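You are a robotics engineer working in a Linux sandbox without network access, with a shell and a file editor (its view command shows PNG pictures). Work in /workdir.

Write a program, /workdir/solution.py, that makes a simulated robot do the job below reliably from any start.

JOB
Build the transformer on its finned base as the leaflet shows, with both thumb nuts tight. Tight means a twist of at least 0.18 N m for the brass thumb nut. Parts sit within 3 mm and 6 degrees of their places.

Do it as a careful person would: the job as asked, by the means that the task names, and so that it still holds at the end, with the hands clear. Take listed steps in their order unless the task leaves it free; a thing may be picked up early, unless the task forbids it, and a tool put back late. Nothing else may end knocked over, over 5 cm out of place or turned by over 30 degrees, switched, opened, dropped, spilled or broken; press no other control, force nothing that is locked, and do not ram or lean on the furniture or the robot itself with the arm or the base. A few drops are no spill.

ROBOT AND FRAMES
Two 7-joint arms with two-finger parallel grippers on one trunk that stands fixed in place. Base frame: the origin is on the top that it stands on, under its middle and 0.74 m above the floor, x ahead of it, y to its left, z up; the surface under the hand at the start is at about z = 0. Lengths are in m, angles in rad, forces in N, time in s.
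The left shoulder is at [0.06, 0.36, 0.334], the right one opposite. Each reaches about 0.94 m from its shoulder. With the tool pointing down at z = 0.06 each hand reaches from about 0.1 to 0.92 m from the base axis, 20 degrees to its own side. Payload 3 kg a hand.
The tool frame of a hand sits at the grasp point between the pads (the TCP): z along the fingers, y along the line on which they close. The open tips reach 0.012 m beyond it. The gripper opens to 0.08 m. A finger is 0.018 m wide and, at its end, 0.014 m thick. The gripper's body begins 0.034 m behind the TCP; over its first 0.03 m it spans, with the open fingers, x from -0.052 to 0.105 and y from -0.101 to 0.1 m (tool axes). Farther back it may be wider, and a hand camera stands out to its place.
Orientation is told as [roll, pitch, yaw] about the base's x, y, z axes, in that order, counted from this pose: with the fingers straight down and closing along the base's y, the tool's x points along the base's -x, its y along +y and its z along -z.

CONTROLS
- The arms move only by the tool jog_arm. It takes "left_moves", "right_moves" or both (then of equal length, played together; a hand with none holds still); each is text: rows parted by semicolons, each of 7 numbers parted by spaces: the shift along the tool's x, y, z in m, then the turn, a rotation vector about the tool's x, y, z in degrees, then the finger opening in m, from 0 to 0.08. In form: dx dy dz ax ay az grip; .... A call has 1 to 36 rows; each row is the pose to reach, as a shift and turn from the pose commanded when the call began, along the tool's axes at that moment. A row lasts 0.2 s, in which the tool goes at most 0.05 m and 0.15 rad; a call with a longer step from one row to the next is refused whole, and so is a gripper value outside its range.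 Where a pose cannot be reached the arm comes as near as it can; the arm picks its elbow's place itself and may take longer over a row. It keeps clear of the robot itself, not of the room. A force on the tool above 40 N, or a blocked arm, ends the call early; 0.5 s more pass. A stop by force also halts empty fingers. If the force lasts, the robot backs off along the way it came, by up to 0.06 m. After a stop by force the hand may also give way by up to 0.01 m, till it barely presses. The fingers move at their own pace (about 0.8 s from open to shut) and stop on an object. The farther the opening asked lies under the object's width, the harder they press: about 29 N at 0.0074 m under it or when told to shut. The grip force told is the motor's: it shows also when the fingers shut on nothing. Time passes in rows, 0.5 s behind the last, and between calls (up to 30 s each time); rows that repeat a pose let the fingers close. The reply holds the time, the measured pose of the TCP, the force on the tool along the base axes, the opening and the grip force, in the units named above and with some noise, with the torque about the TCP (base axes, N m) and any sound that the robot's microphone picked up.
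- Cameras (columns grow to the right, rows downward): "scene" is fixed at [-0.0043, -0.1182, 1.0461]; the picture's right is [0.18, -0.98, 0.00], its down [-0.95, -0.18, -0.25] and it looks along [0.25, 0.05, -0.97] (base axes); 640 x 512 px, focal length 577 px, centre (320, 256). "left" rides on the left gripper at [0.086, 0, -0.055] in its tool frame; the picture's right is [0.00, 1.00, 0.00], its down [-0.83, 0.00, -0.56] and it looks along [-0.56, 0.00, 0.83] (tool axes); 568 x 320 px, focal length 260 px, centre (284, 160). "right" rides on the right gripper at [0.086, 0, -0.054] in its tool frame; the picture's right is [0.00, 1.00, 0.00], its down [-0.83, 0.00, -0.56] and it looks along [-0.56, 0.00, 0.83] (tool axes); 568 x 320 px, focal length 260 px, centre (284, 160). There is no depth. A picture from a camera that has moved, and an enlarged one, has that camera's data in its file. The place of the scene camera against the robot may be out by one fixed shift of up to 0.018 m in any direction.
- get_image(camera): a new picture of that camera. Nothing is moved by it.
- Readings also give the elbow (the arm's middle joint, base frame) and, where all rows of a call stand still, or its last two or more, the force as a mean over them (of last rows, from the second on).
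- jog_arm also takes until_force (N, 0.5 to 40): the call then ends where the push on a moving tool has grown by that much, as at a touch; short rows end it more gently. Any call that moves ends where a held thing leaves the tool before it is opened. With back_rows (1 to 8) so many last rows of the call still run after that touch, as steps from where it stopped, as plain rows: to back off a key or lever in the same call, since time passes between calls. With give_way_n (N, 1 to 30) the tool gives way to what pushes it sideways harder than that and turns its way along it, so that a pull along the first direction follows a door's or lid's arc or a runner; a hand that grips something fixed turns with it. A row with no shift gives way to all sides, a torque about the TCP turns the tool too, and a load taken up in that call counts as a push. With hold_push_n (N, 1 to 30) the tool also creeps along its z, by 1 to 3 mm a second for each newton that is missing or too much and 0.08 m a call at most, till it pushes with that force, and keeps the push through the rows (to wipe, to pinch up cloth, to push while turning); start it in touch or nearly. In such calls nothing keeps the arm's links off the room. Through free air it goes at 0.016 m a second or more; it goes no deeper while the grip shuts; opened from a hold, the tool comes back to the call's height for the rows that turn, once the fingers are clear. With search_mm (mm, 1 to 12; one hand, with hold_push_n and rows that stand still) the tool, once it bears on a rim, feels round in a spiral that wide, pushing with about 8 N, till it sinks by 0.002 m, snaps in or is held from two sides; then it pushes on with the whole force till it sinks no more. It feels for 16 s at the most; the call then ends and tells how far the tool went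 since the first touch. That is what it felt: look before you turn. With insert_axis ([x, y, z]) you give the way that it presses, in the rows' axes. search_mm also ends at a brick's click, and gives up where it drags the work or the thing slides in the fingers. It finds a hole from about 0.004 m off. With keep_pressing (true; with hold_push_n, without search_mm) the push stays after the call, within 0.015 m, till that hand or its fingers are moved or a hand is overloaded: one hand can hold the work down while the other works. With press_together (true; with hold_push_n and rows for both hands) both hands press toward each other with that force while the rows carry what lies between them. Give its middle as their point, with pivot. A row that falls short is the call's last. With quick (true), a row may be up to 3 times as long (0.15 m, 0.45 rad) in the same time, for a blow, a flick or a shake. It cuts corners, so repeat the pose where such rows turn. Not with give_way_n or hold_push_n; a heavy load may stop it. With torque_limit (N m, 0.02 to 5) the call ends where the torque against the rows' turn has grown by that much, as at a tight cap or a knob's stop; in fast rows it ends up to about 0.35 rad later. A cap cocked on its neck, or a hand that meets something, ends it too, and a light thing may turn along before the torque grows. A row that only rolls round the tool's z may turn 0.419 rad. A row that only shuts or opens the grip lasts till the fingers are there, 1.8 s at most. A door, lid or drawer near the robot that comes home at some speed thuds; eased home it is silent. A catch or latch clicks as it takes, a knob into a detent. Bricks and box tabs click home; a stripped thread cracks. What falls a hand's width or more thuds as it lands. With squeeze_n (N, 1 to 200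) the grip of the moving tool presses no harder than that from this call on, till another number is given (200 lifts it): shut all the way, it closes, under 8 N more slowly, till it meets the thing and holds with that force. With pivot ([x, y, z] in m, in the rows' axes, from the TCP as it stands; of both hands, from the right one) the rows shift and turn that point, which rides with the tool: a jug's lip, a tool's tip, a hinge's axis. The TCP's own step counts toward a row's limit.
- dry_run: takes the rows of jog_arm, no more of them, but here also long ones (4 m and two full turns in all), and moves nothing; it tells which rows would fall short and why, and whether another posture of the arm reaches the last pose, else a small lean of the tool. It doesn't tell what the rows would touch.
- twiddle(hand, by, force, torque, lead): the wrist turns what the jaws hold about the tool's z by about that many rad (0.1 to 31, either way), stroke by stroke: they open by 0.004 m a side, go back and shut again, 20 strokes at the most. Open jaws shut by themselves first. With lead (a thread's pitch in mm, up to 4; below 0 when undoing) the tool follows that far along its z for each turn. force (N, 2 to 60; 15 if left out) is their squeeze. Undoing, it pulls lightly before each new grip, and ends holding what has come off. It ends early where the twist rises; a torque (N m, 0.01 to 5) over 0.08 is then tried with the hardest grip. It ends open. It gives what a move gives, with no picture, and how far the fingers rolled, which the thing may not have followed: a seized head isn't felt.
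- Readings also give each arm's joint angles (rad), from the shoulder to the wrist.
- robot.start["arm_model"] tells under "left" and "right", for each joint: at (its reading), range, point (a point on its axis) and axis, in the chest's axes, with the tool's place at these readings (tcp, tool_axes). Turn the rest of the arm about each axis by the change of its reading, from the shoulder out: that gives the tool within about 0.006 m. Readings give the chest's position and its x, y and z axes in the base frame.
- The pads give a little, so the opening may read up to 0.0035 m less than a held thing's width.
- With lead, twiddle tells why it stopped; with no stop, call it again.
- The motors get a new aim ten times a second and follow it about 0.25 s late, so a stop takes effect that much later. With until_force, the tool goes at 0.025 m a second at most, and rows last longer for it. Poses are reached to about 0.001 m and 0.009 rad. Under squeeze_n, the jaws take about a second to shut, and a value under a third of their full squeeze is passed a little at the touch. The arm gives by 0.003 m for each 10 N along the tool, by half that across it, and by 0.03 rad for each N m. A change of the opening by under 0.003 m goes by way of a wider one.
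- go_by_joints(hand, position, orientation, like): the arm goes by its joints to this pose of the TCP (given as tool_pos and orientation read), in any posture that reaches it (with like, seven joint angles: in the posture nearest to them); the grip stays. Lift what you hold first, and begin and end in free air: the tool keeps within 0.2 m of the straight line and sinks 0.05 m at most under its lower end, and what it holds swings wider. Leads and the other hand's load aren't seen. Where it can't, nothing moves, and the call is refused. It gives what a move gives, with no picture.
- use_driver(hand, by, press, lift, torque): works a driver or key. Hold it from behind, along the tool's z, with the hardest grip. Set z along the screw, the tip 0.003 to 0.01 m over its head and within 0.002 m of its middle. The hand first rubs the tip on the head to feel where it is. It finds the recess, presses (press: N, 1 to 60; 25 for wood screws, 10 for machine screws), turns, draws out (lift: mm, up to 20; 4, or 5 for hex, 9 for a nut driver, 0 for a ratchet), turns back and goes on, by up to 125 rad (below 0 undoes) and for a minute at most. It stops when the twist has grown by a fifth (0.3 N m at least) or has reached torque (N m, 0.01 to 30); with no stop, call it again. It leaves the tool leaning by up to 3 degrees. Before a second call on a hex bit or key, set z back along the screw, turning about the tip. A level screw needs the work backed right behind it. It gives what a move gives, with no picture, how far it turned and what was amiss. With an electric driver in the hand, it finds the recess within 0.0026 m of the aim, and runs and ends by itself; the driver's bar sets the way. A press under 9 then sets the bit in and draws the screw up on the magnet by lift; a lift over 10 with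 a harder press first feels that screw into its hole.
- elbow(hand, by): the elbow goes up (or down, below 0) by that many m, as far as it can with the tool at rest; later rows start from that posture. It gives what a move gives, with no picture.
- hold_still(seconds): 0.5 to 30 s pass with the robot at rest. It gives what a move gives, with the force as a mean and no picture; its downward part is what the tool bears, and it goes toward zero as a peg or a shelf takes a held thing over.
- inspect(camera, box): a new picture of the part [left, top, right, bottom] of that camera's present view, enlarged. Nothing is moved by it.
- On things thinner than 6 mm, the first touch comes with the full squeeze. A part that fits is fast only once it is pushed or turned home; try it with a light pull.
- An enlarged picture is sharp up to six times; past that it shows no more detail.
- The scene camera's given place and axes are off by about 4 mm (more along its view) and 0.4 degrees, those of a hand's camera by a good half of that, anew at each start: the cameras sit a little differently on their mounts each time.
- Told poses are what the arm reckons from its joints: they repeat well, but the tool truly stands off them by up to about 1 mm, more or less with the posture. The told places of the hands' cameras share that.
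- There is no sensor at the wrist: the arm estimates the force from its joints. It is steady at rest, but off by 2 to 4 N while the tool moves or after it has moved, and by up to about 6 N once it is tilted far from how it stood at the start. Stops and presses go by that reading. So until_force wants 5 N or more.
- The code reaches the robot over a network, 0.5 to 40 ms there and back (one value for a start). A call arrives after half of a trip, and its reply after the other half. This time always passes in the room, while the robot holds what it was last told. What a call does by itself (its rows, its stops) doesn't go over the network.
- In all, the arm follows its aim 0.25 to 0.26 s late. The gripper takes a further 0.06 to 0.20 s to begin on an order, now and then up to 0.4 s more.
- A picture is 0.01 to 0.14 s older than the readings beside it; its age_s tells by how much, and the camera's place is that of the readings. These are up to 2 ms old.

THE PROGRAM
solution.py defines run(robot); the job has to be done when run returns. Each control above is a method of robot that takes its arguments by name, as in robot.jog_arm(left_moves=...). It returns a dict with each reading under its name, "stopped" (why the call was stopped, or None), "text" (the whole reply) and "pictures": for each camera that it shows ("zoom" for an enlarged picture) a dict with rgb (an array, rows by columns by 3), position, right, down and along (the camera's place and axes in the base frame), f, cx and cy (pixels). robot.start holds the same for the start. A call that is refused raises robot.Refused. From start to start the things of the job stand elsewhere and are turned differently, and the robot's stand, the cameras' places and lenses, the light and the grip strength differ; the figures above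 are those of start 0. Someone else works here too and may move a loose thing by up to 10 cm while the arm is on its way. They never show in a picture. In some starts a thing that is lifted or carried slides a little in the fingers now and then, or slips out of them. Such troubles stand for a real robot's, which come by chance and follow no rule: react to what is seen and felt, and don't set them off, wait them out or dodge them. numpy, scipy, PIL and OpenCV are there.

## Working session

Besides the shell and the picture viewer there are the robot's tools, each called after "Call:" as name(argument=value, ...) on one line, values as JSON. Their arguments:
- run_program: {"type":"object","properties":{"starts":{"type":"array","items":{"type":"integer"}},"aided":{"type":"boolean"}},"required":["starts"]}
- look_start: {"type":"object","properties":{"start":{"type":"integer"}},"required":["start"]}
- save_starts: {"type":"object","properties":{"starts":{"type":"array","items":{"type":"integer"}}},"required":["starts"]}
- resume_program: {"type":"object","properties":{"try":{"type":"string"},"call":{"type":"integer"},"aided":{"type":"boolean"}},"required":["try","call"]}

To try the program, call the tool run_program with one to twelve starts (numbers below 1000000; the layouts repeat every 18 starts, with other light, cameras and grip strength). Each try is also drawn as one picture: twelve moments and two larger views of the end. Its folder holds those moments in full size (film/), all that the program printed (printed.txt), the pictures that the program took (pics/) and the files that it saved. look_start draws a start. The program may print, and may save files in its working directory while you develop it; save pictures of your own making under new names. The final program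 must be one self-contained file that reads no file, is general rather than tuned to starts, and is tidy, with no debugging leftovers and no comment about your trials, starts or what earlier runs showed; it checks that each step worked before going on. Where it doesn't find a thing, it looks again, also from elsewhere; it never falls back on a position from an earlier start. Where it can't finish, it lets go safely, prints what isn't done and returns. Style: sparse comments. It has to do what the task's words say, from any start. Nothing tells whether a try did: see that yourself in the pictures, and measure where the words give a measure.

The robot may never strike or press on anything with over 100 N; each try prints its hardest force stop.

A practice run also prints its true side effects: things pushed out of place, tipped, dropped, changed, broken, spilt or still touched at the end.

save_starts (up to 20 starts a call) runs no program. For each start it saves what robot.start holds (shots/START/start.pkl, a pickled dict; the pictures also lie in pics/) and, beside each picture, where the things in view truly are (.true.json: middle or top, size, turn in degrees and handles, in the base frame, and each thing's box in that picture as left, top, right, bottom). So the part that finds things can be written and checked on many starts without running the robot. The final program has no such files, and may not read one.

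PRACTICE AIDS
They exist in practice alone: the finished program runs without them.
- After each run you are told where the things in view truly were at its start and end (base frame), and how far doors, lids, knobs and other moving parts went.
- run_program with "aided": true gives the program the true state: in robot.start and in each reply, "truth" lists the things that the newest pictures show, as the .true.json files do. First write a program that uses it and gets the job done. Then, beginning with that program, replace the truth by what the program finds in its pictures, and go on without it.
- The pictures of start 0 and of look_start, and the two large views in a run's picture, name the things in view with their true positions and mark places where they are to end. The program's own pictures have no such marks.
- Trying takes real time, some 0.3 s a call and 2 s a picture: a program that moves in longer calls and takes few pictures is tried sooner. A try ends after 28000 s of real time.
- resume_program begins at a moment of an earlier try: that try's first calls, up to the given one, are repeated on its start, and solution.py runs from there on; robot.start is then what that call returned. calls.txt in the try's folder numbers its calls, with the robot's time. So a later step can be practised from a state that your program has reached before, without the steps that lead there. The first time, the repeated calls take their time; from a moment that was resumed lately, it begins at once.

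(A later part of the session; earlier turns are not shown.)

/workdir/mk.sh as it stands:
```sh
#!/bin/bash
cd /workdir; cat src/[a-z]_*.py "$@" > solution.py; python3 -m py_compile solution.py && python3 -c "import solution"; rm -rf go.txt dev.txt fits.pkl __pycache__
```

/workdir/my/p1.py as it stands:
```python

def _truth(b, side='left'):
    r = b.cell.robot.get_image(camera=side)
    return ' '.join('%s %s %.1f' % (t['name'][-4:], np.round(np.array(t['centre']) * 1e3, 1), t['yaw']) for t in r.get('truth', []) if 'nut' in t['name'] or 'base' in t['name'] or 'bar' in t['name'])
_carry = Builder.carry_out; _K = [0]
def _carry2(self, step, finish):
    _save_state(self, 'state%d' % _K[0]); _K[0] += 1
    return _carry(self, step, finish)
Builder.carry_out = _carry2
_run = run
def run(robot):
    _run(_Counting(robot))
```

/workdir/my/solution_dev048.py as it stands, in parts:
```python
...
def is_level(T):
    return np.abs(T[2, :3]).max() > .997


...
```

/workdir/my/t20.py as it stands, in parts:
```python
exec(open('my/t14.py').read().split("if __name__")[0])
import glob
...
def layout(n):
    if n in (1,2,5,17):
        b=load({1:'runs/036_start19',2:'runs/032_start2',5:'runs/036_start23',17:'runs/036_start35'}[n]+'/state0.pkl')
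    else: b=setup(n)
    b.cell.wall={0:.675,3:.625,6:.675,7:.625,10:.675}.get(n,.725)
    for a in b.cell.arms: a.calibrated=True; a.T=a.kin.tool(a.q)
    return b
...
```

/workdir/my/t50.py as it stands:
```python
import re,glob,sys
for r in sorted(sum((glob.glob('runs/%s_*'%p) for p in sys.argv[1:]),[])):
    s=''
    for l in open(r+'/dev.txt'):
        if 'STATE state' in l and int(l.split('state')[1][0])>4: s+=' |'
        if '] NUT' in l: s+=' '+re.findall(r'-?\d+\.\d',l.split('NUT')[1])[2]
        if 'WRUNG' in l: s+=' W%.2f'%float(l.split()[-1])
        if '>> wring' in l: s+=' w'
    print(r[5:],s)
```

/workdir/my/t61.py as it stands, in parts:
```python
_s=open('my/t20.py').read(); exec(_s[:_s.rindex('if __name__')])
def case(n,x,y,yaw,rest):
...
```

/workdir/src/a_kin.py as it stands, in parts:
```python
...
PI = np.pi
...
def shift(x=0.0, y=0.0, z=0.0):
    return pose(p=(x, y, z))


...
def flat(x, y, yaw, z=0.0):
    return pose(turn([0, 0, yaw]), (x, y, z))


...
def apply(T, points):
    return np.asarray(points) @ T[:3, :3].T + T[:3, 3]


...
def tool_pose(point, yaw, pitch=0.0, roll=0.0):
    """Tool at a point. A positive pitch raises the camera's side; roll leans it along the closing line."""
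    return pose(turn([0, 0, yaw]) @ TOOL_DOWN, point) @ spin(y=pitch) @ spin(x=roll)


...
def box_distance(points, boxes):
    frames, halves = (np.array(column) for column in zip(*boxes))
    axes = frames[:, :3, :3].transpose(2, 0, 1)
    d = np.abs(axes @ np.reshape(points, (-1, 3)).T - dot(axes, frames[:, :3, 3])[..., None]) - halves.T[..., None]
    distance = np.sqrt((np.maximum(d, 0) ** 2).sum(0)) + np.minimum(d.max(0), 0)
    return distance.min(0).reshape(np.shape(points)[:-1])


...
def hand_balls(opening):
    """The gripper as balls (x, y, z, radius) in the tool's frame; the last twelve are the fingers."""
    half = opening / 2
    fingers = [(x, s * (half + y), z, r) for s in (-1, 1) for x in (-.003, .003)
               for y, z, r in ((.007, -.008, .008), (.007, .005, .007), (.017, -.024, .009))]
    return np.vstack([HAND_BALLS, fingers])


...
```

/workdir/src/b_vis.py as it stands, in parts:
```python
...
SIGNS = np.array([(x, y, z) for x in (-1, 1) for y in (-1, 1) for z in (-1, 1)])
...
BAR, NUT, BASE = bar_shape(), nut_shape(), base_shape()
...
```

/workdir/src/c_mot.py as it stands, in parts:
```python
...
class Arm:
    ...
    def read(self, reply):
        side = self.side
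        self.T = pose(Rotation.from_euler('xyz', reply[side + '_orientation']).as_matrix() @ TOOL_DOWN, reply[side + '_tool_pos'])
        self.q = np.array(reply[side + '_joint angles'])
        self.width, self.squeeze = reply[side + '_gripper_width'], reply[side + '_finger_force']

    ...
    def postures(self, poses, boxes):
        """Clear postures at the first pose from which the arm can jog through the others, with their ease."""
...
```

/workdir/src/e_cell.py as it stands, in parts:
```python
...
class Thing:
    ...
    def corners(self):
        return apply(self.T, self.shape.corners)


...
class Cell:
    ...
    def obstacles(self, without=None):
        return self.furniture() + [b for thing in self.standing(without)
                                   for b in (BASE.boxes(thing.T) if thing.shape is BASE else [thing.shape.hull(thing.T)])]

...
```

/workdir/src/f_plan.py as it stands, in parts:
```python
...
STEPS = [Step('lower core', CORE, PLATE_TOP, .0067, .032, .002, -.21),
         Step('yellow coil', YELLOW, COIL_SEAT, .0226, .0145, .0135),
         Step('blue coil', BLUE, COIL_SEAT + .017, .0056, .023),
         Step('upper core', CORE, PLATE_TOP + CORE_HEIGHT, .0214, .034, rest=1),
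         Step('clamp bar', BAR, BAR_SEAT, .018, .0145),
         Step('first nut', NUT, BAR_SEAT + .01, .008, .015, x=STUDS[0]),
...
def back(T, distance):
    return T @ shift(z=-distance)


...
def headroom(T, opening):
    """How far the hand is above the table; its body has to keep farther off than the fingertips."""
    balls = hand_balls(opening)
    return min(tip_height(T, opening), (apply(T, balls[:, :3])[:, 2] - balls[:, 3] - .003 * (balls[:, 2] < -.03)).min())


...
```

```bash
cd /workdir && cat > my/t62.py <<'EOF'
_s=open('my/t20.py').read(); exec(_s[:_s.rindex('if __name__')])
b=layout(7); c=b.cell
for st in STEPS[:6]: c.built[st]=Thing(st.shape,st.seat)
c.things=[t for t in c.things if t.shape is BASE]
th=Thing(NUT,flat(c.wall-.016,-.467,.8)@NUT.rests[2]); c.things.append(th)
boxes=c.obstacles(th); top=th.corners[:,2].max(); print(top, th.middle, c.wall)
faces = [(T, half) for T, half in th.shape.boxes(th.T) if is_level(T) and apply(T, SIGNS * half)[:, 2].max() > top - .001]
points = {tuple(p[:2].round(3)) for T, half in faces for p in apply(T, SIGNS * np.clip(half - .006, 0, .047))}
print(points)
x,y=sorted(points)[0]
for pitch in (-.45,-.6,-.75,.8,1,1.15,1.3,1.35):
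    for yaw in (0,PI):
        T = tool_pose((x, y, top + .003), yaw, pitch) @ shift(.009 * np.sign(pitch), 0, -.012)
        balls=hand_balls(0); d=box_distance(apply(T,balls[:,:3]),boxes)-balls[:,3]
        print(pitch,round(yaw,1),'head %.3f gap %.3f'%(headroom(T,0),d.min()),balls[d.argmin()],[ (len(a.kin.postures(T)), a.postures([back(T,.06),T],boxes)[1].max(initial=0).round(2)) for a in c.arms])
EOF
OMP_NUM_THREADS=1 python3 my/t62.py; grep -rn "DUCT" src/*.py | cut -c1-160
```

```text
0.026000000000000002 [ 0.609 -0.467  0.013] 0.625
{(np.float64(0.611), np.float64(-0.469))}
-0.45 0 head 0.029 gap -0.045 [-0.04  -0.007 -0.055  0.014] [(0, np.float64(0.0)), (121, np.float64(0.0))]
-0.45 3.1 head 0.029 gap -0.121 [ 0.092  0.    -0.06   0.023] [(0, np.float64(0.0)), (21, np.float64(0.0))]
-0.6 0 head 0.016 gap -0.033 [-0.04  -0.007 -0.055  0.014] [(0, np.float64(0.0)), (98, np.float64(0.0))]
-0.6 3.1 head 0.016 gap -0.124 [ 0.092  0.    -0.06   0.023] [(0, np.float64(0.0)), (21, np.float64(0.0))]
-0.75 0 head -0.001 gap -0.020 [-0.04  -0.007 -0.055  0.014] [(0, np.float64(0.0)), (66, np.float64(0.52))]
-0.75 3.1 head -0.001 gap -0.125 [ 0.092  0.    -0.06   0.023] [(0, np.float64(0.0)), (18, np.float64(0.0))]
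0.8 0 head 0.029 gap -0.088 [-0.04  -0.007 -0.072  0.014] [(0, np.float64(0.0)), (25, np.float64(0.0))]
0.8 3.1 head 0.029 gap -0.058 [ 0.092  0.    -0.06   0.023] [(0, np.float64(0.0)), (63, np.float64(0.74))]
1 0 head 0.022 gap -0.095 [ 0.    -0.076 -0.085  0.026] [(0, np.float64(0.0)), (16, np.float64(0.0))]
1 3.1 head 0.022 gap -0.033 [ 0.092  0.    -0.06   0.023] [(0, np.float64(0.0)), (16, np.float64(0.17))]
1.15 0 head 0.011 gap -0.103 [ 0.    -0.076 -0.085  0.026] [(0, np.float64(0.0)), (0, np.float64(0.0))]
1.15 3.1 head 0.011 gap -0.015 [ 0.092  0.    -0.06   0.023] [(0, np.float64(0.0)), (17, np.float64(0.15))]
1.3 0 head 0.000 gap -0.109 [ 0.    -0.076 -0.085  0.026] [(0, np.float64(0.0)), (0, np.float64(0.0))]
1.3 3.1 head 0.000 gap 0.003 [ 0.092  0.    -0.06   0.023] [(0, np.float64(0.0)), (36, np.float64(0.46))]
1.35 0 head -0.004 gap -0.111 [ 0.    -0.076 -0.085  0.026] [(0, np.float64(0.0)), (0, np.float64(0.0))]
1.35 3.1 head -0.004 gap 0.005 [ 0.003 -0.007  0.005  0.007] [(0, np.float64(0.0)), (38, np.float64(0.18))]
src/d_find.py:6:DUCT_DEPTH, DUCT_BOTTOM = 0.03, 0.08
src/d_find.py:86:    return grid[np.argmax(votes > .85 * votes.max()), 0, 0] + .003 if votes.max() > 40 else rear + DUCT_DEPTH / 2
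src/e_cell.py:71:        panel = [box(shift(self.wall), (-x, -2, z), (2, 2, 2)) for x, z in ((.006, -1), (DUCT_DEPTH, DUCT_BOTTOM))]
```

```bash
cd /workdir && cp src_old9/f_plan.py src/f_plan.py && diff -r src src_old9 && ./mk.sh my/dev.py my/p1.py
```

```text
(no output)
```

Call:
run_program(starts=[241,259,237,235,239,244,251,224,225,227,228,230])

```text
start 241: the program ran to its end; ended at 950 s after 689 calls; force stops 0; side effects: none; picture: runs/055_start241/film.png
truly, at the start (base frame, m): transformer base middle [0.192, 0.068, 0.055], turned -160.0 degrees; ferrite core middle [0.227, -0.058, 0.016], turned 4.0 degrees; wound coil middle [0.223, 0.236, 0.009], turned 144.0 degrees; wound coil middle [0.006, 0.099, 0.014], turned -123.0 degrees; ferrite core middle [0.141, -0.087, 0.016], turned -106.0 degrees; clamp bar middle [0.051, -0.164, 0.005], turned 103.0 degrees; brass thumb nut middle [0.425, -0.212, 0.008], turned -67.0 degrees; brass thumb nut middle [0.296, -0.455, 0.008], turned -110.0 degrees; leaflet middle [0.46, 0.042, 0.133], turned -97.0 degrees
truly, at the end (base frame, m): transformer base middle [0.193, 0.067, 0.055], turned -163.0 degrees; ferrite core middle [0.193, 0.068, 0.042], turned 17.0 degrees; wound coil middle [0.192, 0.068, 0.044], turned -163.0 degrees; wound coil middle [0.193, 0.068, 0.066], turned 17.0 degrees; ferrite core middle [0.194, 0.068, 0.075], turned -163.0 degrees; clamp bar middle [0.193, 0.068, 0.096], turned -163.0 degrees; brass thumb nut middle [0.238, 0.081, 0.109], turned -12.0 degrees; brass thumb nut middle [0.148, 0.053, 0.109], turned 21.0 degrees
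blue coil: no clear way for the right arm
clamp bar: the clamp bar is not where it was
The transformer is built and both nuts are tight.

start 259: the program ran to its end; ended at 969 s after 721 calls; force stops 0; side effects: none; picture: runs/055_start259/film.png
truly, at the start (base frame, m): transformer base middle [0.192, 0.068, 0.055], turned -160.0 degrees; ferrite core middle [0.227, -0.058, 0.016], turned 4.0 degrees; wound coil middle [0.223, 0.236, 0.009], turned 144.0 degrees; wound coil middle [0.006, 0.099, 0.014], turned -123.0 degrees; ferrite core middle [0.141, -0.087, 0.016], turned -106.0 degrees; clamp bar middle [0.051, -0.164, 0.005], turned 103.0 degrees; brass thumb nut middle [0.425, -0.212, 0.008], turned -67.0 degrees; brass thumb nut middle [0.296, -0.455, 0.008], turned -110.0 degrees; leaflet middle [0.46, 0.042, 0.133], turned -97.0 degrees
truly, at the end (base frame, m): transformer base middle [0.192, 0.065, 0.055], turned -165.0 degrees; ferrite core middle [0.192, 0.066, 0.042], turned 15.0 degrees; wound coil middle [0.191, 0.066, 0.044], turned 16.0 degrees; wound coil middle [0.192, 0.066, 0.066], turned -164.0 degrees; ferrite core middle [0.192, 0.066, 0.075], turned -164.0 degrees; clamp bar middle [0.192, 0.065, 0.096], turned 15.0 degrees; brass thumb nut middle [0.237, 0.078, 0.109], turned -24.0 degrees; brass thumb nut middle [0.147, 0.053, 0.109], turned -28.0 degrees
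yellow coil: the right arm was stopped: stopped (right hand): the held thing left the tool; the commanded pose is now the measured one
yellow coil: the right arm was stopped: stopped in row 8 (right hand): the held thing left the tool; the commanded pose is now the measured one
blue coil: the right arm was stopped: stopped (right hand): the held thing left the tool; the commanded pose is now the measured one
upper core: the left arm was stopped: stopped in row 7 (left hand): the held thing left the tool; the commanded pose is now the measured one
The transformer is built and both nuts are tight.

start 237: the program ran to its end; ended at 872 s after 614 calls; force stops 0; side effects: none; picture: runs/055_start237/film.png
truly, at the start (base frame, m): transformer base middle [0.205, 0.1, 0.055], turned 104.0 degrees; ferrite core middle [0.2, 0.409, 0.016], turned -96.0 degrees; wound coil middle [0.131, 0.256, 0.009], turned 167.0 degrees; wound coil middle [0.278, 0.234, 0.014], turned 46.0 degrees; ferrite core middle [0.215, -0.165, 0.016], turned -88.0 degrees; clamp bar middle [0.336, 0.015, 0.005], turned -86.0 degrees; brass thumb nut middle [0.338, -0.203, 0.008], turned -174.0 degrees; brass thumb nut middle [0.003, -0.167, 0.008], turned 66.0 degrees; leaflet middle [0.487, 0.021, 0.133], turned -84.0 degrees
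truly, at the end (base frame, m): transformer base middle [0.207, 0.099, 0.055], turned 98.0 degrees; ferrite core middle [0.207, 0.099, 0.042], turned 98.0 degrees; wound coil middle [0.206, 0.099, 0.044], turned -82.0 degrees; wound coil middle [0.206, 0.099, 0.066], turned -82.0 degrees; ferrite core middle [0.206, 0.099, 0.075], turned 98.0 degrees; clamp bar middle [0.206, 0.099, 0.096], turned 98.0 degrees; brass thumb nut middle [0.213, 0.052, 0.109], turned 152.0 degrees; brass thumb nut middle [0.2, 0.145, 0.109], turned 67.0 degrees
The transformer is built and both nuts are tight.

start 235: the program ran to its end; ended at 734 s after 627 calls; force stops 0; side effects: none; picture: runs/055_start235/film.png
truly, at the start (base frame, m): 
truly, at the end (base frame, m): transformer base middle [0.159, -0.111, 0.055], turned -72.0 degrees; ferrite core middle [0.159, -0.111, 0.042], turned 108.0 degrees; wound coil middle [0.158, -0.111, 0.044], turned 108.0 degrees; wound coil middle [0.159, -0.111, 0.066], turned 108.0 degrees; ferrite core middle [0.159, -0.111, 0.075], turned 108.0 degrees; clamp bar middle [0.158, -0.111, 0.096], turned -72.0 degrees; brass thumb nut middle [0.145, -0.066, 0.109], turned 58.0 degrees; brass thumb nut middle [0.173, -0.155, 0.109], turned -61.0 degrees
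first nut: the left arm was stopped: stopped (left hand): the held thing left the tool; the commanded pose is now the measured one
first nut: it is not in its place
The transformer is built and both nuts are tight.

start 239: the program ran to its end; ended at 764 s after 607 calls; force stops 0; side effects: none; picture: runs/055_start239/film.png
truly, at the start (base frame, m): 
truly, at the end (base frame, m): transformer base middle [0.244, 0.237, 0.055], turned -109.0 degrees; ferrite core middle [0.244, 0.237, 0.042], turned -108.0 degrees; wound coil middle [0.244, 0.237, 0.044], turned -108.0 degrees; wound coil middle [0.245, 0.237, 0.066], turned 72.0 degrees; ferrite core middle [0.245, 0.237, 0.075], turned -108.0 degrees; clamp bar middle [0.245, 0.237, 0.096], turned 72.0 degrees; brass thumb nut middle [0.229, 0.193, 0.109], turned -15.0 degrees; brass thumb nut middle [0.259, 0.282, 0.109], turned -106.0 degrees
The transformer is built and both nuts are tight.

start 244: the program ran to its end; ended at 960 s after 766 calls; force stops 0; side effects: none; picture: runs/055_start244/film.png
truly, at the start (base frame, m): transformer base middle [0.27, -0.027, 0.055], turned -43.0 degrees; ferrite core middle [0.081, 0.011, 0.016], turned -78.0 degrees; wound coil middle [0.315, 0.108, 0.009], turned 67.0 degrees; wound coil middle [0.24, 0.322, 0.014], turned -81.0 degrees; ferrite core middle [0.215, -0.171, 0.016], turned -83.0 degrees; clamp bar middle [0.328, -0.4, 0.005], turned 3.0 degrees; brass thumb nut middle [0.428, -0.38, 0.008], turned 173.0 degrees; brass thumb nut middle [0.174, -0.276, 0.008], turned 10.0 degrees; leaflet middle [0.512, 0.077, 0.133], turned -98.0 degrees
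truly, at the end (base frame, m): transformer base middle [0.266, -0.033, 0.055], turned -54.0 degrees; ferrite core middle [0.266, -0.033, 0.075], turned 125.0 degrees; wound coil middle [0.266, -0.034, 0.044], turned -54.0 degrees; wound coil middle [0.266, -0.033, 0.066], turned -54.0 degrees; ferrite core middle [0.266, -0.033, 0.042], turned -54.0 degrees; clamp bar middle [0.265, -0.033, 0.096], turned 126.0 degrees; brass thumb nut middle [0.294, -0.071, 0.109], turned -145.0 degrees; brass thumb nut middle [0.238, 0.005, 0.109], turned -131.0 degrees
blue coil: the right arm was stopped: stopped in row 8 (right hand): the held thing left the tool; the commanded pose is now the measured one
blue coil: the right arm was stopped: stopped in row 8 (right hand): the held thing left the tool; the commanded pose is now the measured one
blue coil: the right arm was stopped: stopped in row 8 (right hand): the held thing left the tool; the commanded pose is now the measured one
The transformer is built and both nuts are tight.

start 251: the program ran to its end; ended at 830 s after 720 calls; force stops 0; side effects: none; picture: runs/055_start251/film.png
truly, at the start (base frame, m): 
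truly, at the end (base frame, m): transformer base middle [0.27, 0.061, 0.055], turned -1.0 degrees; ferrite core middle [0.27, 0.062, 0.042], turned -1.0 degrees; wound coil middle [0.27, 0.062, 0.044], turned 0.0 degrees; wound coil middle [0.27, 0.062, 0.066], turned 0.0 degrees; ferrite core middle [0.27, 0.062, 0.075], turned 179.0 degrees; clamp bar middle [0.269, 0.061, 0.096], turned 0.0 degrees; brass thumb nut middle [0.223, 0.062, 0.109], turned -137.0 degrees; brass thumb nut middle [0.317, 0.061, 0.109], turned 1.0 degrees
lower core: the left arm strays from its way
The transformer is built and both nuts are tight.

start 224: the program ran to its end; ended at 807 s after 684 calls; force stops 0; side effects: none; picture: runs/055_start224/film.png
truly, at the start (base frame, m): transformer base middle [0.336, 0.168, 0.055], turned 125.0 degrees; ferrite core middle [0.342, 0.478, 0.016], turned -122.0 degrees; wound coil middle [0.375, 0.326, 0.009], turned 18.0 degrees; wound coil middle [0.256, 0.353, 0.014], turned 36.0 degrees; ferrite core middle [0.294, -0.023, 0.016], turned -105.0 degrees; clamp bar middle [0.184, 0.017, 0.005], turned 84.0 degrees; brass thumb nut middle [0.358, -0.163, 0.008], turned 101.0 degrees; brass thumb nut middle [0.329, 0.046, 0.008], turned 159.0 degrees; leaflet middle [0.555, 0.213, 0.133], turned -87.0 degrees
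truly, at the end (base frame, m): transformer base middle [0.333, 0.169, 0.055], turned 116.0 degrees; ferrite core middle [0.333, 0.169, 0.042], turned 116.0 degrees; wound coil middle [0.333, 0.169, 0.044], turned 117.0 degrees; wound coil middle [0.332, 0.169, 0.066], turned -63.0 degrees; ferrite core middle [0.333, 0.169, 0.075], turned -63.0 degrees; clamp bar middle [0.333, 0.17, 0.096], turned -64.0 degrees; brass thumb nut middle [0.312, 0.211, 0.109], turned 70.0 degrees; brass thumb nut middle [0.353, 0.127, 0.109], turned 141.0 degrees
lower core: the left arm was stopped: stopped in row 8 (left hand): the held thing left the tool; the commanded pose is now the measured one
yellow coil: the right arm was stopped: stopped in row 8 (right hand): the held thing left the tool; the commanded pose is now the measured one
first nut: the right arm was stopped: stopped in row 7 (right hand): the held thing left the tool; the commanded pose is now the measured one
first nut: the nut is not where it was
first nut: the right arm was stopped: stopped in row 8 (right hand): the held thing left the tool; the commanded pose is now the measured one
first nut: the right arm was stopped: stopped in row 7 (right hand): the held thing left the tool; the commanded pose is now the measured one
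second nut: the left arm was stopped: stopped in row 8 (left hand): the held thing left the tool; the commanded pose is now the measured one
second nut: the right arm was stopped: stopped in row 7 (right hand): the held thing left the tool; the commanded pose is now the measured one
The transformer is built and both nuts are tight.

start 225: the program ran to its end; ended at 513 s after 438 calls; force stops 0; side effects: none; picture: runs/055_start225/film.png
truly, at the start (base frame, m): transformer base middle [0.192, -0.089, 0.055], turned 155.0 degrees; ferrite core middle [0.336, 0.029, 0.016], turned 64.0 degrees; wound coil middle [0.341, 0.125, 0.009], turned -38.0 degrees; wound coil middle [0.452, 0.344, 0.014], turned -73.0 degrees; ferrite core middle [0.32, -0.18, 0.016], turned -82.0 degrees; brass thumb nut middle [0.423, -0.016, 0.008], turned -18.0 degrees; brass thumb nut middle [0.369, -0.055, 0.008], turned 134.0 degrees; leaflet middle [0.584, 0.025, 0.133], turned -98.0 degrees
truly, at the end (base frame, m): transformer base middle [0.179, -0.079, 0.055], turned 148.0 degrees; ferrite core middle [0.179, -0.079, 0.042], turned 148.0 degrees; wound coil middle [0.178, -0.079, 0.044], turned -32.0 degrees; wound coil middle [0.178, -0.079, 0.066], turned -32.0 degrees; ferrite core middle [0.178, -0.08, 0.075], turned 148.0 degrees; clamp bar middle [0.178, -0.078, 0.096], turned 147.0 degrees; brass thumb nut middle [0.139, -0.054, 0.109], turned 94.0 degrees; brass thumb nut middle [0.219, -0.104, 0.109], turned 102.0 degrees
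The transformer is built and both nuts are tight.

start 227: the program ran to its end; ended at 642 s after 511 calls; force stops 0; side effects: none; picture: runs/055_start227/film.png
truly, at the start (base frame, m): transformer base middle [0.31, 0.02, 0.055], turned 159.0 degrees; ferrite core middle [0.37, 0.136, 0.016], turned -51.0 degrees; wound coil middle [0.283, 0.203, 0.009], turned 89.0 degrees; wound coil middle [0.175, 0.087, 0.014], turned -25.0 degrees; ferrite core middle [0.314, -0.122, 0.016], turned -112.0 degrees; clamp bar middle [0.08, -0.154, 0.005], turned -107.0 degrees; brass thumb nut middle [0.246, -0.246, 0.008], turned 131.0 degrees; brass thumb nut middle [0.329, -0.219, 0.008], turned 22.0 degrees; leaflet middle [0.528, 0.132, 0.133], turned -92.0 degrees
truly, at the end (base frame, m): transformer base middle [0.307, 0.021, 0.055], turned 150.0 degrees; ferrite core middle [0.307, 0.022, 0.042], turned -30.0 degrees; wound coil middle [0.308, 0.022, 0.044], turned -30.0 degrees; wound coil middle [0.307, 0.022, 0.066], turned 151.0 degrees; ferrite core middle [0.307, 0.022, 0.075], turned 150.0 degrees; clamp bar middle [0.306, 0.021, 0.096], turned 150.0 degrees; brass thumb nut middle [0.266, 0.045, 0.109], turned 157.0 degrees; brass thumb nut middle [0.348, -0.002, 0.109], turned -32.0 degrees
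The transformer is built and both nuts are tight.

start 228: the program ran to its end; ended at 722 s after 642 calls; force stops 0; side effects: none; picture: runs/055_start228/film.png
truly, at the start (base frame, m): transformer base middle [0.358, 0.022, 0.055], turned 97.0 degrees; ferrite core middle [0.252, -0.048, 0.016], turned -97.0 degrees; wound coil middle [0.299, 0.179, 0.009], turned -58.0 degrees; wound coil middle [0.244, 0.315, 0.014], turned -139.0 degrees; ferrite core middle [0.315, -0.182, 0.016], turned -116.0 degrees; clamp bar middle [0.303, -0.262, 0.005], turned -3.0 degrees; brass thumb nut middle [0.509, -0.195, 0.008], turned -13.0 degrees; brass thumb nut middle [0.356, -0.105, 0.008], turned -29.0 degrees; leaflet middle [0.568, 0.071, 0.133], turned -87.0 degrees
truly, at the end (base frame, m): transformer base middle [0.357, 0.023, 0.055], turned 93.0 degrees; ferrite core middle [0.357, 0.024, 0.042], turned 93.0 degrees; wound coil middle [0.357, 0.024, 0.044], turned 93.0 degrees; wound coil middle [0.357, 0.023, 0.066], turned 93.0 degrees; ferrite core middle [0.357, 0.023, 0.075], turned 93.0 degrees; clamp bar middle [0.357, 0.024, 0.096], turned -87.0 degrees; brass thumb nut middle [0.355, 0.07, 0.109], turned -179.0 degrees; brass thumb nut middle [0.359, -0.024, 0.109], turned -116.0 degrees
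upper core: the core is not where it was
The transformer is built and both nuts are tight.

start 230: the program ran to its end; ended at 753 s after 619 calls; force stops 0; side effects: none; picture: runs/055_start230/film.png
truly, at the start (base frame, m): transformer base middle [0.234, -0.138, 0.055], turned 11.0 degrees; ferrite core middle [0.402, 0.334, 0.016], turned -97.0 degrees; wound coil middle [0.385, 0.192, 0.009], turned 169.0 degrees; wound coil middle [0.294, 0.238, 0.014], turned -39.0 degrees; ferrite core middle [0.379, -0.067, 0.016], turned -103.0 degrees; clamp bar middle [0.244, 0.111, 0.005], turned 72.0 degrees; brass thumb nut middle [0.369, 0.044, 0.008], turned -1.0 degrees; brass thumb nut middle [0.293, -0.047, 0.008], turned -169.0 degrees; leaflet middle [0.569, -0.007, 0.133], turned -94.0 degrees
truly, at the end (base frame, m): transformer base middle [0.234, -0.139, 0.055], turned 3.0 degrees; ferrite core middle [0.234, -0.14, 0.042], turned -177.0 degrees; wound coil middle [0.234, -0.14, 0.044], turned 3.0 degrees; wound coil middle [0.234, -0.14, 0.066], turned -176.0 degrees; ferrite core middle [0.234, -0.14, 0.075], turned -177.0 degrees; clamp bar middle [0.235, -0.14, 0.096], turned 3.0 degrees; brass thumb nut middle [0.281, -0.137, 0.109], turned -27.0 degrees; brass thumb nut middle [0.187, -0.142, 0.109], turned -47.0 degrees
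blue coil: the left arm was stopped: stopped in row 8 (left hand): the held thing left the tool; the commanded pose is now the measured one
The transformer is built and both nuts are tight.
```

```bash
cd /workdir && python3 my/t50.py 055 | cut -c1-220; grep -n -B12 "strays" runs/055_start251/dev.txt | cut -c1-260 | head -40
```

```text
055_start224  | 5.9 5.1 4.3 3.5 2.9 2.1 1.4 | 5.5 4.7 3.8 3.3 2.6 1.5 1.1 0.3 w -0.0 W0.25 | 0.3 0.8 0.2 w 0.5 W0.25 | -0.1 -0.2
055_start225  | 4.6 4.2 2.7 3.4 1.5 | 5.9 5.1 4.1 3.4 2.7 2.1 1.4 0.4 0.0 w -0.2 W0.36 | 1.7 2.0 0.5 -0.8 w 0.5 W0.26 | 0.6 0.0
055_start227  | 5.7 4.8 4.1 3.2 2.4 1.7 | 5.9 5.4 4.3 3.9 3.1 2.4 1.9 0.7 0.3 w -0.4 W0.25 | 0.8 1.0 0.5 w 0.2 W0.26 | 0.6 0.5
055_start228  | 5.0 4.4 3.5 3.0 2.1 1.2 | 5.4 4.6 3.9 3.1 2.4 1.6 0.7 0.1 w -0.0 W0.17 -0.3 w -0.5 W0.31 | 1.5 0.6 -0.2 w 0.2 W0.25 | -0.0 -0.2
055_start230  | 4.8 4.1 3.2 3.4 2.8 1.8 1.1 | 6.4 5.6 4.9 4.0 3.4 2.6 1.9 1.1 0.6 w -0.0 W0.30 | 0.6 0.7 -0.4 w -0.1 W0.27 | 0.8 0.2
055_start235  | 5.6 4.9 4.2 3.4 2.7 1.9 1.2 | 5.6 4.9 4.1 3.4 2.6 1.9 1.1 0.3 w -0.3 W0.23 | 1.4 0.7 0.4 w 0.3 W0.26 | 0.8 0.1
055_start237  | 5.6 4.7 3.9 3.0 2.1 1.2 | 6.0 5.2 4.4 3.7 3.1 2.3 1.4 0.9 0.0 w -0.0 W0.29 | 1.6 0.6 0.7 w 0.4 W0.26 | 0.6 0.1
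055_start239  | 5.3 4.6 3.8 3.1 2.3 1.6 | 5.4 4.7 3.9 3.3 2.5 1.7 0.9 0.2 w 0.1 W0.23 | 0.7 0.7 -0.1 w -0.3 W0.25 | 0.6 0.6
055_start241  | 5.7 4.9 4.1 3.3 2.5 1.7 0.9 | 5.7 5.0 4.2 3.5 2.8 2.1 1.2 0.6 0.1 w 0.4 W0.22 | 1.7 0.5 -0.1 w 0.5 W0.27 | 0.9 0.3
055_start244  | 4.9 4.2 3.3 2.7 1.9 1.3 | 5.5 4.6 3.8 2.9 2.2 1.4 0.5 -0.3 w -0.3 W0.23 | 1.4 1.3 0.8 0.4 w -0.2 W0.20 | 0.0 -0.0
055_start251  | 5.5 4.8 4.1 3.4 2.7 1.8 1.2 | 5.5 4.7 3.9 3.0 2.9 1.5 1.4 -0.0 w -0.1 W0.19 0.6 0.7 w -0.6 W0.21 | 0.6 0.8 0.4 w 0.1 W0.21 | -0.3 -0.5
055_start259  | 5.4 4.9 4.0 3.1 2.3 1.3 | 5.7 5.0 4.4 3.6 2.9 2.0 1.4 0.6 -0.0 w 0.3 W0.49 | 1.6 0.5 -0.3 w 0.3 W0.23 | 0.7 0.1
36-[51 62s] left jog_arm move<lay_down  p [439.7 304.4  34.1] err [-0.2 -0.5 0.2|-0.2 0.0 -0.2] w 65.1 ff 22.9 F [-2.5  1.7 -3.2] q [-0.04  0.42 -0.11  2.52  1.31  0.98  0.24]  
37-[52 65s] left jog_arm lay_down<g {'until_force': 6} p [439.8 304.4  21.8] err [0.1 0.0 1.8|0.0 0.0 0.0] w 65.1 ff 22.5 F [-0.8  1.   0.5] q [-0.04  0.46 -0.1   2.5   1.33  0.98  0.21] stopped in row 9 (left hand): the force on the tool changed by as much as
38-[53 66s] left jog_arm set_grip<let_go  p [439.8 304.4  21.7] err [0.0 0.0 -0.1|0.0 0.0 0.0] w 79.2 ff 0.2 F [-0.2  0.8  0.8] q [-0.04  0.46 -0.1   2.5   1.33  0.98  0.21]  
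39-[54 68s] left jog_arm lay_down<g  p [439.2 413.9 118.1] err [0.0 -0.3 -0.5|0.0 0.0 0.0] w 79.2 ff 0.1 F [-1.   0.4 -0.8] q [-0.16  0.22 -0.29  2.5   0.94  1.18  0.39]  
40-[55 68s]   recognise#18 core [440. 300.  16.] [439.6 298.4 0.1|-0.1 0.1 0.7]
41-[55 68s]   fit#19 better core share 0.92 n 268 d [0.4 1.6 0.1|0.1 -0.1 -0.2] 
42-[55 68s] >> plan lower core
43-[55 68s] << plan ('left', '[439.6 298.5 0.0|-0.0 0.0 -179.3]', 'tool', '[441.6 298.5 32.0|-0.0 -12.0 -179.3]', 0.14, 3.51, 'least', 0.4, None, None) cpu 0.1
44-[55 68s] >> reach_for 
45-[57 73s] left go_by_joints go<reach_for  p [461.3 386.  161.1]  w 79.2 ff 0.1 F [ 0.4  0.6 -0.1] q [-0.48  0.02  0.33  2.51  0.32  0.93 -1.59]  
46-[58 75s] left go_by_joints go<reach_for  p [469.1 342.8 168.2]  w 79.2 ff 0.0 F [ 0.6  0.7 -0.1] q [-0.39 -0.01  0.39  2.52  0.2   0.89 -2.32]  
47-[59 76s] left go_by_joints go<reach_for  p [471.  320.6 170.7]  w 79.2 ff 0.0 F [ 0.5 -0.2  0.6] q [-0.35 -0.02  0.41  2.52  0.13  0.86 -2.68]  
48:[59 76s] !! reach_for the left arm strays from its way
```

Call:
run_program(starts=[232,234,236,238,240,242,243,245,246,247,248,249])

```text
start 232: the program ran to its end; ended at 737 s after 653 calls; force stops 0; side effects: none; picture: runs/056_start232/film.png
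truly, at the start (base frame, m): transformer base middle [0.283, 0.102, 0.055], turned -123.0 degrees; ferrite core middle [0.342, 0.244, 0.016], turned -111.0 degrees; wound coil middle [0.153, 0.148, 0.009], turned -56.0 degrees; wound coil middle [0.348, 0.382, 0.014], turned 44.0 degrees; ferrite core middle [0.332, -0.138, 0.016], turned -68.0 degrees; clamp bar middle [0.206, -0.216, 0.005], turned 115.0 degrees; brass thumb nut middle [0.473, -0.197, 0.008], turned -16.0 degrees; brass thumb nut middle [0.218, -0.078, 0.008], turned -49.0 degrees; leaflet middle [0.595, 0.08, 0.133], turned -95.0 degrees
truly, at the end (base frame, m): transformer base middle [0.281, 0.105, 0.055], turned -134.0 degrees; ferrite core middle [0.281, 0.105, 0.042], turned -134.0 degrees; wound coil middle [0.281, 0.104, 0.044], turned -134.0 degrees; wound coil middle [0.281, 0.104, 0.066], turned 46.0 degrees; ferrite core middle [0.281, 0.104, 0.075], turned -134.0 degrees; clamp bar middle [0.281, 0.104, 0.096], turned -135.0 degrees; brass thumb nut middle [0.314, 0.138, 0.109], turned 59.0 degrees; brass thumb nut middle [0.248, 0.071, 0.109], turned 33.0 degrees
The transformer is built and both nuts are tight.

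start 234: the program ran to its end; ended at 874 s after 696 calls; force stops 0; side effects: none; picture: runs/056_start234/film.png
truly, at the start (base frame, m): transformer base middle [0.261, -0.126, 0.055], turned 179.0 degrees; ferrite core middle [0.247, 0.163, 0.016], turned 107.0 degrees; wound coil middle [0.245, -0.03, 0.014], turned -80.0 degrees; ferrite core middle [0.315, -0.271, 0.016], turned -103.0 degrees; clamp bar middle [0.217, -0.516, 0.005], turned 156.0 degrees; brass thumb nut middle [0.324, -0.415, 0.008], turned 144.0 degrees; brass thumb nut middle [0.104, -0.094, 0.008], turned 56.0 degrees; leaflet middle [0.515, -0.03, 0.133], turned -86.0 degrees
truly, at the end (base frame, m): transformer base middle [0.273, -0.132, 0.055], turned 167.0 degrees; ferrite core middle [0.273, -0.132, 0.042], turned 167.0 degrees; wound coil middle [0.273, -0.133, 0.044], turned 168.0 degrees; wound coil middle [0.273, -0.133, 0.066], turned -13.0 degrees; ferrite core middle [0.273, -0.133, 0.075], turned 167.0 degrees; clamp bar middle [0.273, -0.133, 0.096], turned -13.0 degrees; brass thumb nut middle [0.319, -0.143, 0.109], turned 128.0 degrees; brass thumb nut middle [0.227, -0.122, 0.109], turned -134.0 degrees
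blue coil: the left arm was stopped: stopped in row 8 (left hand): the held thing left the tool; the commanded pose is now the measured one
clamp bar: the right arm was stopped: stopped in row 8 (right hand): the held thing left the tool; the commanded pose is now the measured one
first nut: the left arm was stopped: stopped in row 8 (left hand): the held thing left the tool; the commanded pose is now the measured one
second nut: the nut is not where it was
second nut: the nut is not where it was
The transformer is built and both nuts are tight.

start 236: the program ran to its end; ended at 730 s after 689 calls; force stops 0; side effects: none; picture: runs/056_start236/film.png
truly, at the start (base frame, m): 
truly, at the end (base frame, m): transformer base middle [0.366, 0.176, 0.055], turned 72.0 degrees; ferrite core middle [0.366, 0.177, 0.042], turned -108.0 degrees; wound coil middle [0.366, 0.177, 0.044], turned -108.0 degrees; wound coil middle [0.366, 0.176, 0.066], turned 72.0 degrees; ferrite core middle [0.367, 0.176, 0.075], turned -108.0 degrees; clamp bar middle [0.367, 0.177, 0.096], turned -108.0 degrees; brass thumb nut middle [0.351, 0.132, 0.109], turned -18.0 degrees; brass thumb nut middle [0.381, 0.221, 0.109], turned 118.0 degrees
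The transformer is built and both nuts are tight.

start 238: the program ran to its end; ended at 785 s after 625 calls; force stops 0; side effects: none; picture: runs/056_start238/film.png
truly, at the start (base frame, m): transformer base middle [0.254, -0.136, 0.055], turned 161.0 degrees; ferrite core middle [0.412, 0.022, 0.016], turned 9.0 degrees; wound coil middle [0.21, 0.054, 0.009], turned -94.0 degrees; wound coil middle [0.311, 0.28, 0.014], turned -123.0 degrees; ferrite core middle [0.408, -0.134, 0.016], turned -78.0 degrees; clamp bar middle [0.488, -0.27, 0.005], turned -31.0 degrees; brass thumb nut middle [0.318, -0.366, 0.008], turned -19.0 degrees; brass thumb nut middle [0.409, -0.034, 0.008], turned -120.0 degrees; leaflet middle [0.589, 0.024, 0.133], turned -85.0 degrees
truly, at the end (base frame, m): transformer base middle [0.25, -0.138, 0.055], turned 153.0 degrees; ferrite core middle [0.25, -0.138, 0.042], turned -27.0 degrees; wound coil middle [0.25, -0.138, 0.044], turned 154.0 degrees; wound coil middle [0.25, -0.138, 0.066], turned 154.0 degrees; ferrite core middle [0.25, -0.138, 0.075], turned 153.0 degrees; clamp bar middle [0.25, -0.139, 0.096], turned 153.0 degrees; brass thumb nut middle [0.208, -0.117, 0.109], turned -112.0 degrees; brass thumb nut middle [0.292, -0.16, 0.109], turned -146.0 degrees
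yellow coil: the left arm was stopped: stopped in row 9 (left hand): the held thing left the tool; the commanded pose is now the measured one
blue coil: the left arm was stopped: stopped in row 8 (left hand): the held thing left the tool; the commanded pose is now the measured one
The transformer is built and both nuts are tight.

start 240: the program ran to its end; ended at 212 s after 175 calls; force stops 0; side effects: none; picture: runs/056_start240/film.png
truly, at the start (base frame, m): transformer base middle [0.259, 0.139, 0.055], turned -84.0 degrees; ferrite core middle [0.349, -0.004, 0.016], turned 116.0 degrees; wound coil middle [0.148, 0.137, 0.009], turned 117.0 degrees; wound coil middle [0.126, 0.231, 0.014], turned -68.0 degrees; ferrite core middle [0.307, -0.179, 0.016], turned -90.0 degrees; clamp bar middle [0.137, -0.158, 0.005], turned 87.0 degrees; brass thumb nut middle [0.262, -0.013, 0.008], turned 81.0 degrees; brass thumb nut middle [0.379, -0.263, 0.008], turned 130.0 degrees; leaflet middle [0.508, 0.027, 0.133], turned -89.0 degrees
truly, at the end (base frame, m): transformer base middle [0.259, 0.139, 0.055], turned -84.0 degrees; ferrite core middle [0.259, 0.139, 0.042], turned -84.0 degrees; wound coil middle [0.479, -0.35, 0.009], turned -101.0 degrees; wound coil middle [0.126, 0.231, 0.014], turned -68.0 degrees; ferrite core middle [0.307, -0.179, 0.016], turned -90.0 degrees; clamp bar middle [0.137, -0.158, 0.005], turned 87.0 degrees; brass thumb nut middle [0.262, -0.013, 0.008], turned 81.0 degrees; brass thumb nut middle [0.379, -0.263, 0.008], turned 130.0 degrees
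yellow coil: the right arm was stopped: stopped in row 8 (right hand): the held thing left the tool; the commanded pose is now the measured one
yellow coil: the seat is out of reach with this grip
yellow coil: the seat is out of reach with this grip
yellow coil: the seat is out of reach with this grip
yellow coil: the seat is out of reach with this grip
yellow coil: the seat is out of reach with this grip
yellow coil: the seat is out of reach with this grip
yellow coil: the seat is out of reach with this grip
yellow coil: the seat is out of reach with this grip
Stopped because it took too many tries. Not done: seat the yellow coil, seat the blue coil, seat the upper core, seat the clamp bar, put on the first nut, tighten the second nut, tighten the first nut, check the clamp.

start 242: the program ran to its end; ended at 603 s after 528 calls; force stops 0; side effects: none; picture: runs/056_start242/film.png
truly, at the start (base frame, m): transformer base middle [0.336, 0.168, 0.055], turned 125.0 degrees; ferrite core middle [0.342, 0.478, 0.016], turned -122.0 degrees; wound coil middle [0.375, 0.326, 0.009], turned 18.0 degrees; wound coil middle [0.256, 0.353, 0.014], turned 36.0 degrees; ferrite core middle [0.294, -0.023, 0.016], turned -105.0 degrees; brass thumb nut middle [0.358, -0.163, 0.008], turned 101.0 degrees; brass thumb nut middle [0.329, 0.046, 0.008], turned 159.0 degrees; leaflet middle [0.555, 0.213, 0.133], turned -87.0 degrees
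truly, at the end (base frame, m): transformer base middle [0.337, 0.168, 0.055], turned 119.0 degrees; ferrite core middle [0.336, 0.168, 0.042], turned 119.0 degrees; wound coil middle [0.337, 0.169, 0.044], turned 119.0 degrees; wound coil middle [0.337, 0.169, 0.066], turned -61.0 degrees; ferrite core middle [0.337, 0.168, 0.075], turned -61.0 degrees; clamp bar middle [0.337, 0.168, 0.096], turned -61.0 degrees; brass thumb nut middle [0.314, 0.209, 0.109], turned 5.0 degrees; brass thumb nut middle [0.359, 0.127, 0.109], turned 161.0 degrees
The transformer is built and both nuts are tight.

start 243: the program ran to its end; ended at 587 s after 516 calls; force stops 0; side effects: none; picture: runs/056_start243/film.png
truly, at the start (base frame, m): transformer base middle [0.192, -0.089, 0.055], turned 155.0 degrees; ferrite core middle [0.336, 0.029, 0.016], turned 64.0 degrees; wound coil middle [0.341, 0.124, 0.009], turned -38.0 degrees; wound coil middle [0.452, 0.344, 0.014], turned -74.0 degrees; ferrite core middle [0.32, -0.18, 0.016], turned -82.0 degrees; clamp bar middle [0.303, -0.266, 0.005], turned -159.0 degrees; brass thumb nut middle [0.423, -0.016, 0.008], turned -18.0 degrees; brass thumb nut middle [0.369, -0.056, 0.008], turned 134.0 degrees; leaflet middle [0.584, 0.025, 0.133], turned -98.0 degrees
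truly, at the end (base frame, m): transformer base middle [0.193, -0.088, 0.055], turned 149.0 degrees; ferrite core middle [0.193, -0.088, 0.042], turned 149.0 degrees; wound coil middle [0.193, -0.089, 0.044], turned -31.0 degrees; wound coil middle [0.192, -0.089, 0.066], turned -31.0 degrees; ferrite core middle [0.192, -0.088, 0.075], turned -31.0 degrees; clamp bar middle [0.192, -0.089, 0.096], turned 149.0 degrees; brass thumb nut middle [0.153, -0.064, 0.109], turned 79.0 degrees; brass thumb nut middle [0.233, -0.112, 0.109], turned 104.0 degrees
upper core: the left arm was stopped: stopped in row 8 (left hand): the held thing left the tool; the commanded pose is now the measured one
The transformer is built and both nuts are tight.

start 245: the program ran to its end; ended at 703 s after 598 calls; force stops 0; side effects: none; picture: runs/056_start245/film.png
truly, at the start (base frame, m): transformer base middle [0.31, 0.02, 0.055], turned 159.0 degrees; ferrite core middle [0.37, 0.136, 0.016], turned -51.0 degrees; wound coil middle [0.283, 0.203, 0.009], turned 89.0 degrees; wound coil middle [0.175, 0.086, 0.014], turned -25.0 degrees; ferrite core middle [0.314, -0.122, 0.016], turned -112.0 degrees; clamp bar middle [0.08, -0.154, 0.005], turned -107.0 degrees; brass thumb nut middle [0.245, -0.246, 0.008], turned 131.0 degrees; brass thumb nut middle [0.329, -0.219, 0.008], turned 22.0 degrees; leaflet middle [0.528, 0.132, 0.133], turned -92.0 degrees
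truly, at the end (base frame, m): transformer base middle [0.304, 0.03, 0.055], turned 152.0 degrees; ferrite core middle [0.304, 0.03, 0.042], turned -28.0 degrees; wound coil middle [0.304, 0.03, 0.044], turned -27.0 degrees; wound coil middle [0.304, 0.03, 0.066], turned 153.0 degrees; ferrite core middle [0.304, 0.03, 0.075], turned 152.0 degrees; clamp bar middle [0.304, 0.03, 0.096], turned 153.0 degrees; brass thumb nut middle [0.262, 0.052, 0.109], turned 160.0 degrees; brass thumb nut middle [0.345, 0.008, 0.109], turned -32.0 degrees
lower core: the core is not where it was
The transformer is built and both nuts are tight.

start 246: the program ran to its end; ended at 653 s after 538 calls; force stops 0; side effects: none; picture: runs/056_start246/film.png
truly, at the start (base frame, m): transformer base middle [0.358, 0.022, 0.055], turned 97.0 degrees; ferrite core middle [0.252, -0.048, 0.016], turned -97.0 degrees; wound coil middle [0.299, 0.179, 0.009], turned -58.0 degrees; wound coil middle [0.244, 0.315, 0.014], turned -139.0 degrees; ferrite core middle [0.315, -0.182, 0.016], turned -116.0 degrees; clamp bar middle [0.303, -0.262, 0.005], turned -3.0 degrees; brass thumb nut middle [0.509, -0.195, 0.008], turned -13.0 degrees; brass thumb nut middle [0.356, -0.105, 0.008], turned -29.0 degrees; leaflet middle [0.568, 0.071, 0.133], turned -87.0 degrees
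truly, at the end (base frame, m): transformer base middle [0.36, 0.023, 0.055], turned 91.0 degrees; ferrite core middle [0.361, 0.023, 0.042], turned 91.0 degrees; wound coil middle [0.361, 0.023, 0.044], turned 92.0 degrees; wound coil middle [0.361, 0.023, 0.066], turned 93.0 degrees; ferrite core middle [0.361, 0.022, 0.075], turned 92.0 degrees; clamp bar middle [0.361, 0.022, 0.096], turned 91.0 degrees; brass thumb nut middle [0.359, 0.07, 0.109], turned 173.0 degrees; brass thumb nut middle [0.362, -0.024, 0.109], turned -118.0 degrees
clamp bar: the clamp bar is not where it was
The transformer is built and both nuts are tight.

start 247: the program ran to its end; ended at 658 s after 553 calls; force stops 0; side effects: none; picture: runs/056_start247/film.png
truly, at the start (base frame, m): transformer base middle [0.269, 0.035, 0.055], turned -121.0 degrees; ferrite core middle [0.185, 0.174, 0.016], turned 130.0 degrees; wound coil middle [0.325, 0.291, 0.009], turned -141.0 degrees; wound coil middle [0.308, 0.388, 0.014], turned -39.0 degrees; ferrite core middle [0.407, -0.179, 0.016], turned -65.0 degrees; clamp bar middle [0.133, -0.238, 0.005], turned -155.0 degrees; brass thumb nut middle [0.178, -0.102, 0.008], turned -78.0 degrees; brass thumb nut middle [0.385, -0.028, 0.008], turned -81.0 degrees; leaflet middle [0.561, 0.153, 0.133], turned -84.0 degrees
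truly, at the end (base frame, m): transformer base middle [0.259, 0.046, 0.055], turned -130.0 degrees; ferrite core middle [0.259, 0.046, 0.042], turned -130.0 degrees; wound coil middle [0.259, 0.046, 0.044], turned -129.0 degrees; wound coil middle [0.259, 0.046, 0.066], turned -130.0 degrees; ferrite core middle [0.259, 0.046, 0.075], turned -130.0 degrees; clamp bar middle [0.259, 0.045, 0.096], turned 50.0 degrees; brass thumb nut middle [0.289, 0.082, 0.109], turned 30.0 degrees; brass thumb nut middle [0.229, 0.009, 0.109], turned -12.0 degrees
The transformer is built and both nuts are tight.

start 248: the program ran to its end; ended at 768 s after 595 calls; force stops 0; side effects: none; picture: runs/056_start248/film.png
truly, at the start (base frame, m): transformer base middle [0.234, -0.138, 0.055], turned 11.0 degrees; ferrite core middle [0.402, 0.334, 0.016], turned -97.0 degrees; wound coil middle [0.385, 0.192, 0.009], turned 169.0 degrees; wound coil middle [0.294, 0.238, 0.014], turned -39.0 degrees; ferrite core middle [0.379, -0.067, 0.016], turned -103.0 degrees; clamp bar middle [0.244, 0.111, 0.005], turned 72.0 degrees; brass thumb nut middle [0.369, 0.044, 0.008], turned -1.0 degrees; brass thumb nut middle [0.293, -0.047, 0.008], turned -169.0 degrees; leaflet middle [0.569, -0.007, 0.133], turned -94.0 degrees
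truly, at the end (base frame, m): transformer base middle [0.238, -0.139, 0.055], turned -10.0 degrees; ferrite core middle [0.238, -0.139, 0.042], turned 170.0 degrees; wound coil middle [0.237, -0.139, 0.044], turned -10.0 degrees; wound coil middle [0.238, -0.139, 0.066], turned 170.0 degrees; ferrite core middle [0.238, -0.14, 0.075], turned 170.0 degrees; clamp bar middle [0.239, -0.139, 0.096], turned -10.0 degrees; brass thumb nut middle [0.284, -0.147, 0.109], turned -11.0 degrees; brass thumb nut middle [0.192, -0.13, 0.109], turned -84.0 degrees
second nut: the left arm was stopped: stopped in row 7 (left hand): the held thing left the tool; the commanded pose is now the measured one
The transformer is built and both nuts are tight.

start 249: the program ran to its end; ended at 722 s after 670 calls; force stops 0; side effects: none; picture: runs/056_start249/film.png
truly, at the start (base frame, m): transformer base middle [0.24, -0.013, 0.055], turned -91.0 degrees; ferrite core middle [0.116, 0.129, 0.016], turned -100.0 degrees; wound coil middle [0.22, 0.263, 0.009], turned 139.0 degrees; wound coil middle [0.511, 0.241, 0.014], turned 30.0 degrees; ferrite core middle [0.393, -0.208, 0.016], turned -108.0 degrees; clamp bar middle [0.292, -0.177, 0.005], turned 119.0 degrees; brass thumb nut middle [0.415, -0.049, 0.008], turned 51.0 degrees; brass thumb nut middle [0.181, -0.249, 0.008], turned -90.0 degrees; leaflet middle [0.59, -0.04, 0.133], turned -85.0 degrees
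truly, at the end (base frame, m): transformer base middle [0.239, -0.011, 0.055], turned -95.0 degrees; ferrite core middle [0.239, -0.011, 0.042], turned -95.0 degrees; wound coil middle [0.239, -0.01, 0.044], turned 85.0 degrees; wound coil middle [0.239, -0.01, 0.066], turned 84.0 degrees; ferrite core middle [0.239, -0.01, 0.075], turned -96.0 degrees; clamp bar middle [0.24, -0.011, 0.096], turned 85.0 degrees; brass thumb nut middle [0.243, 0.036, 0.109], turned -136.0 degrees; brass thumb nut middle [0.235, -0.058, 0.109], turned 8.0 degrees
The transformer is built and both nuts are tight.
```

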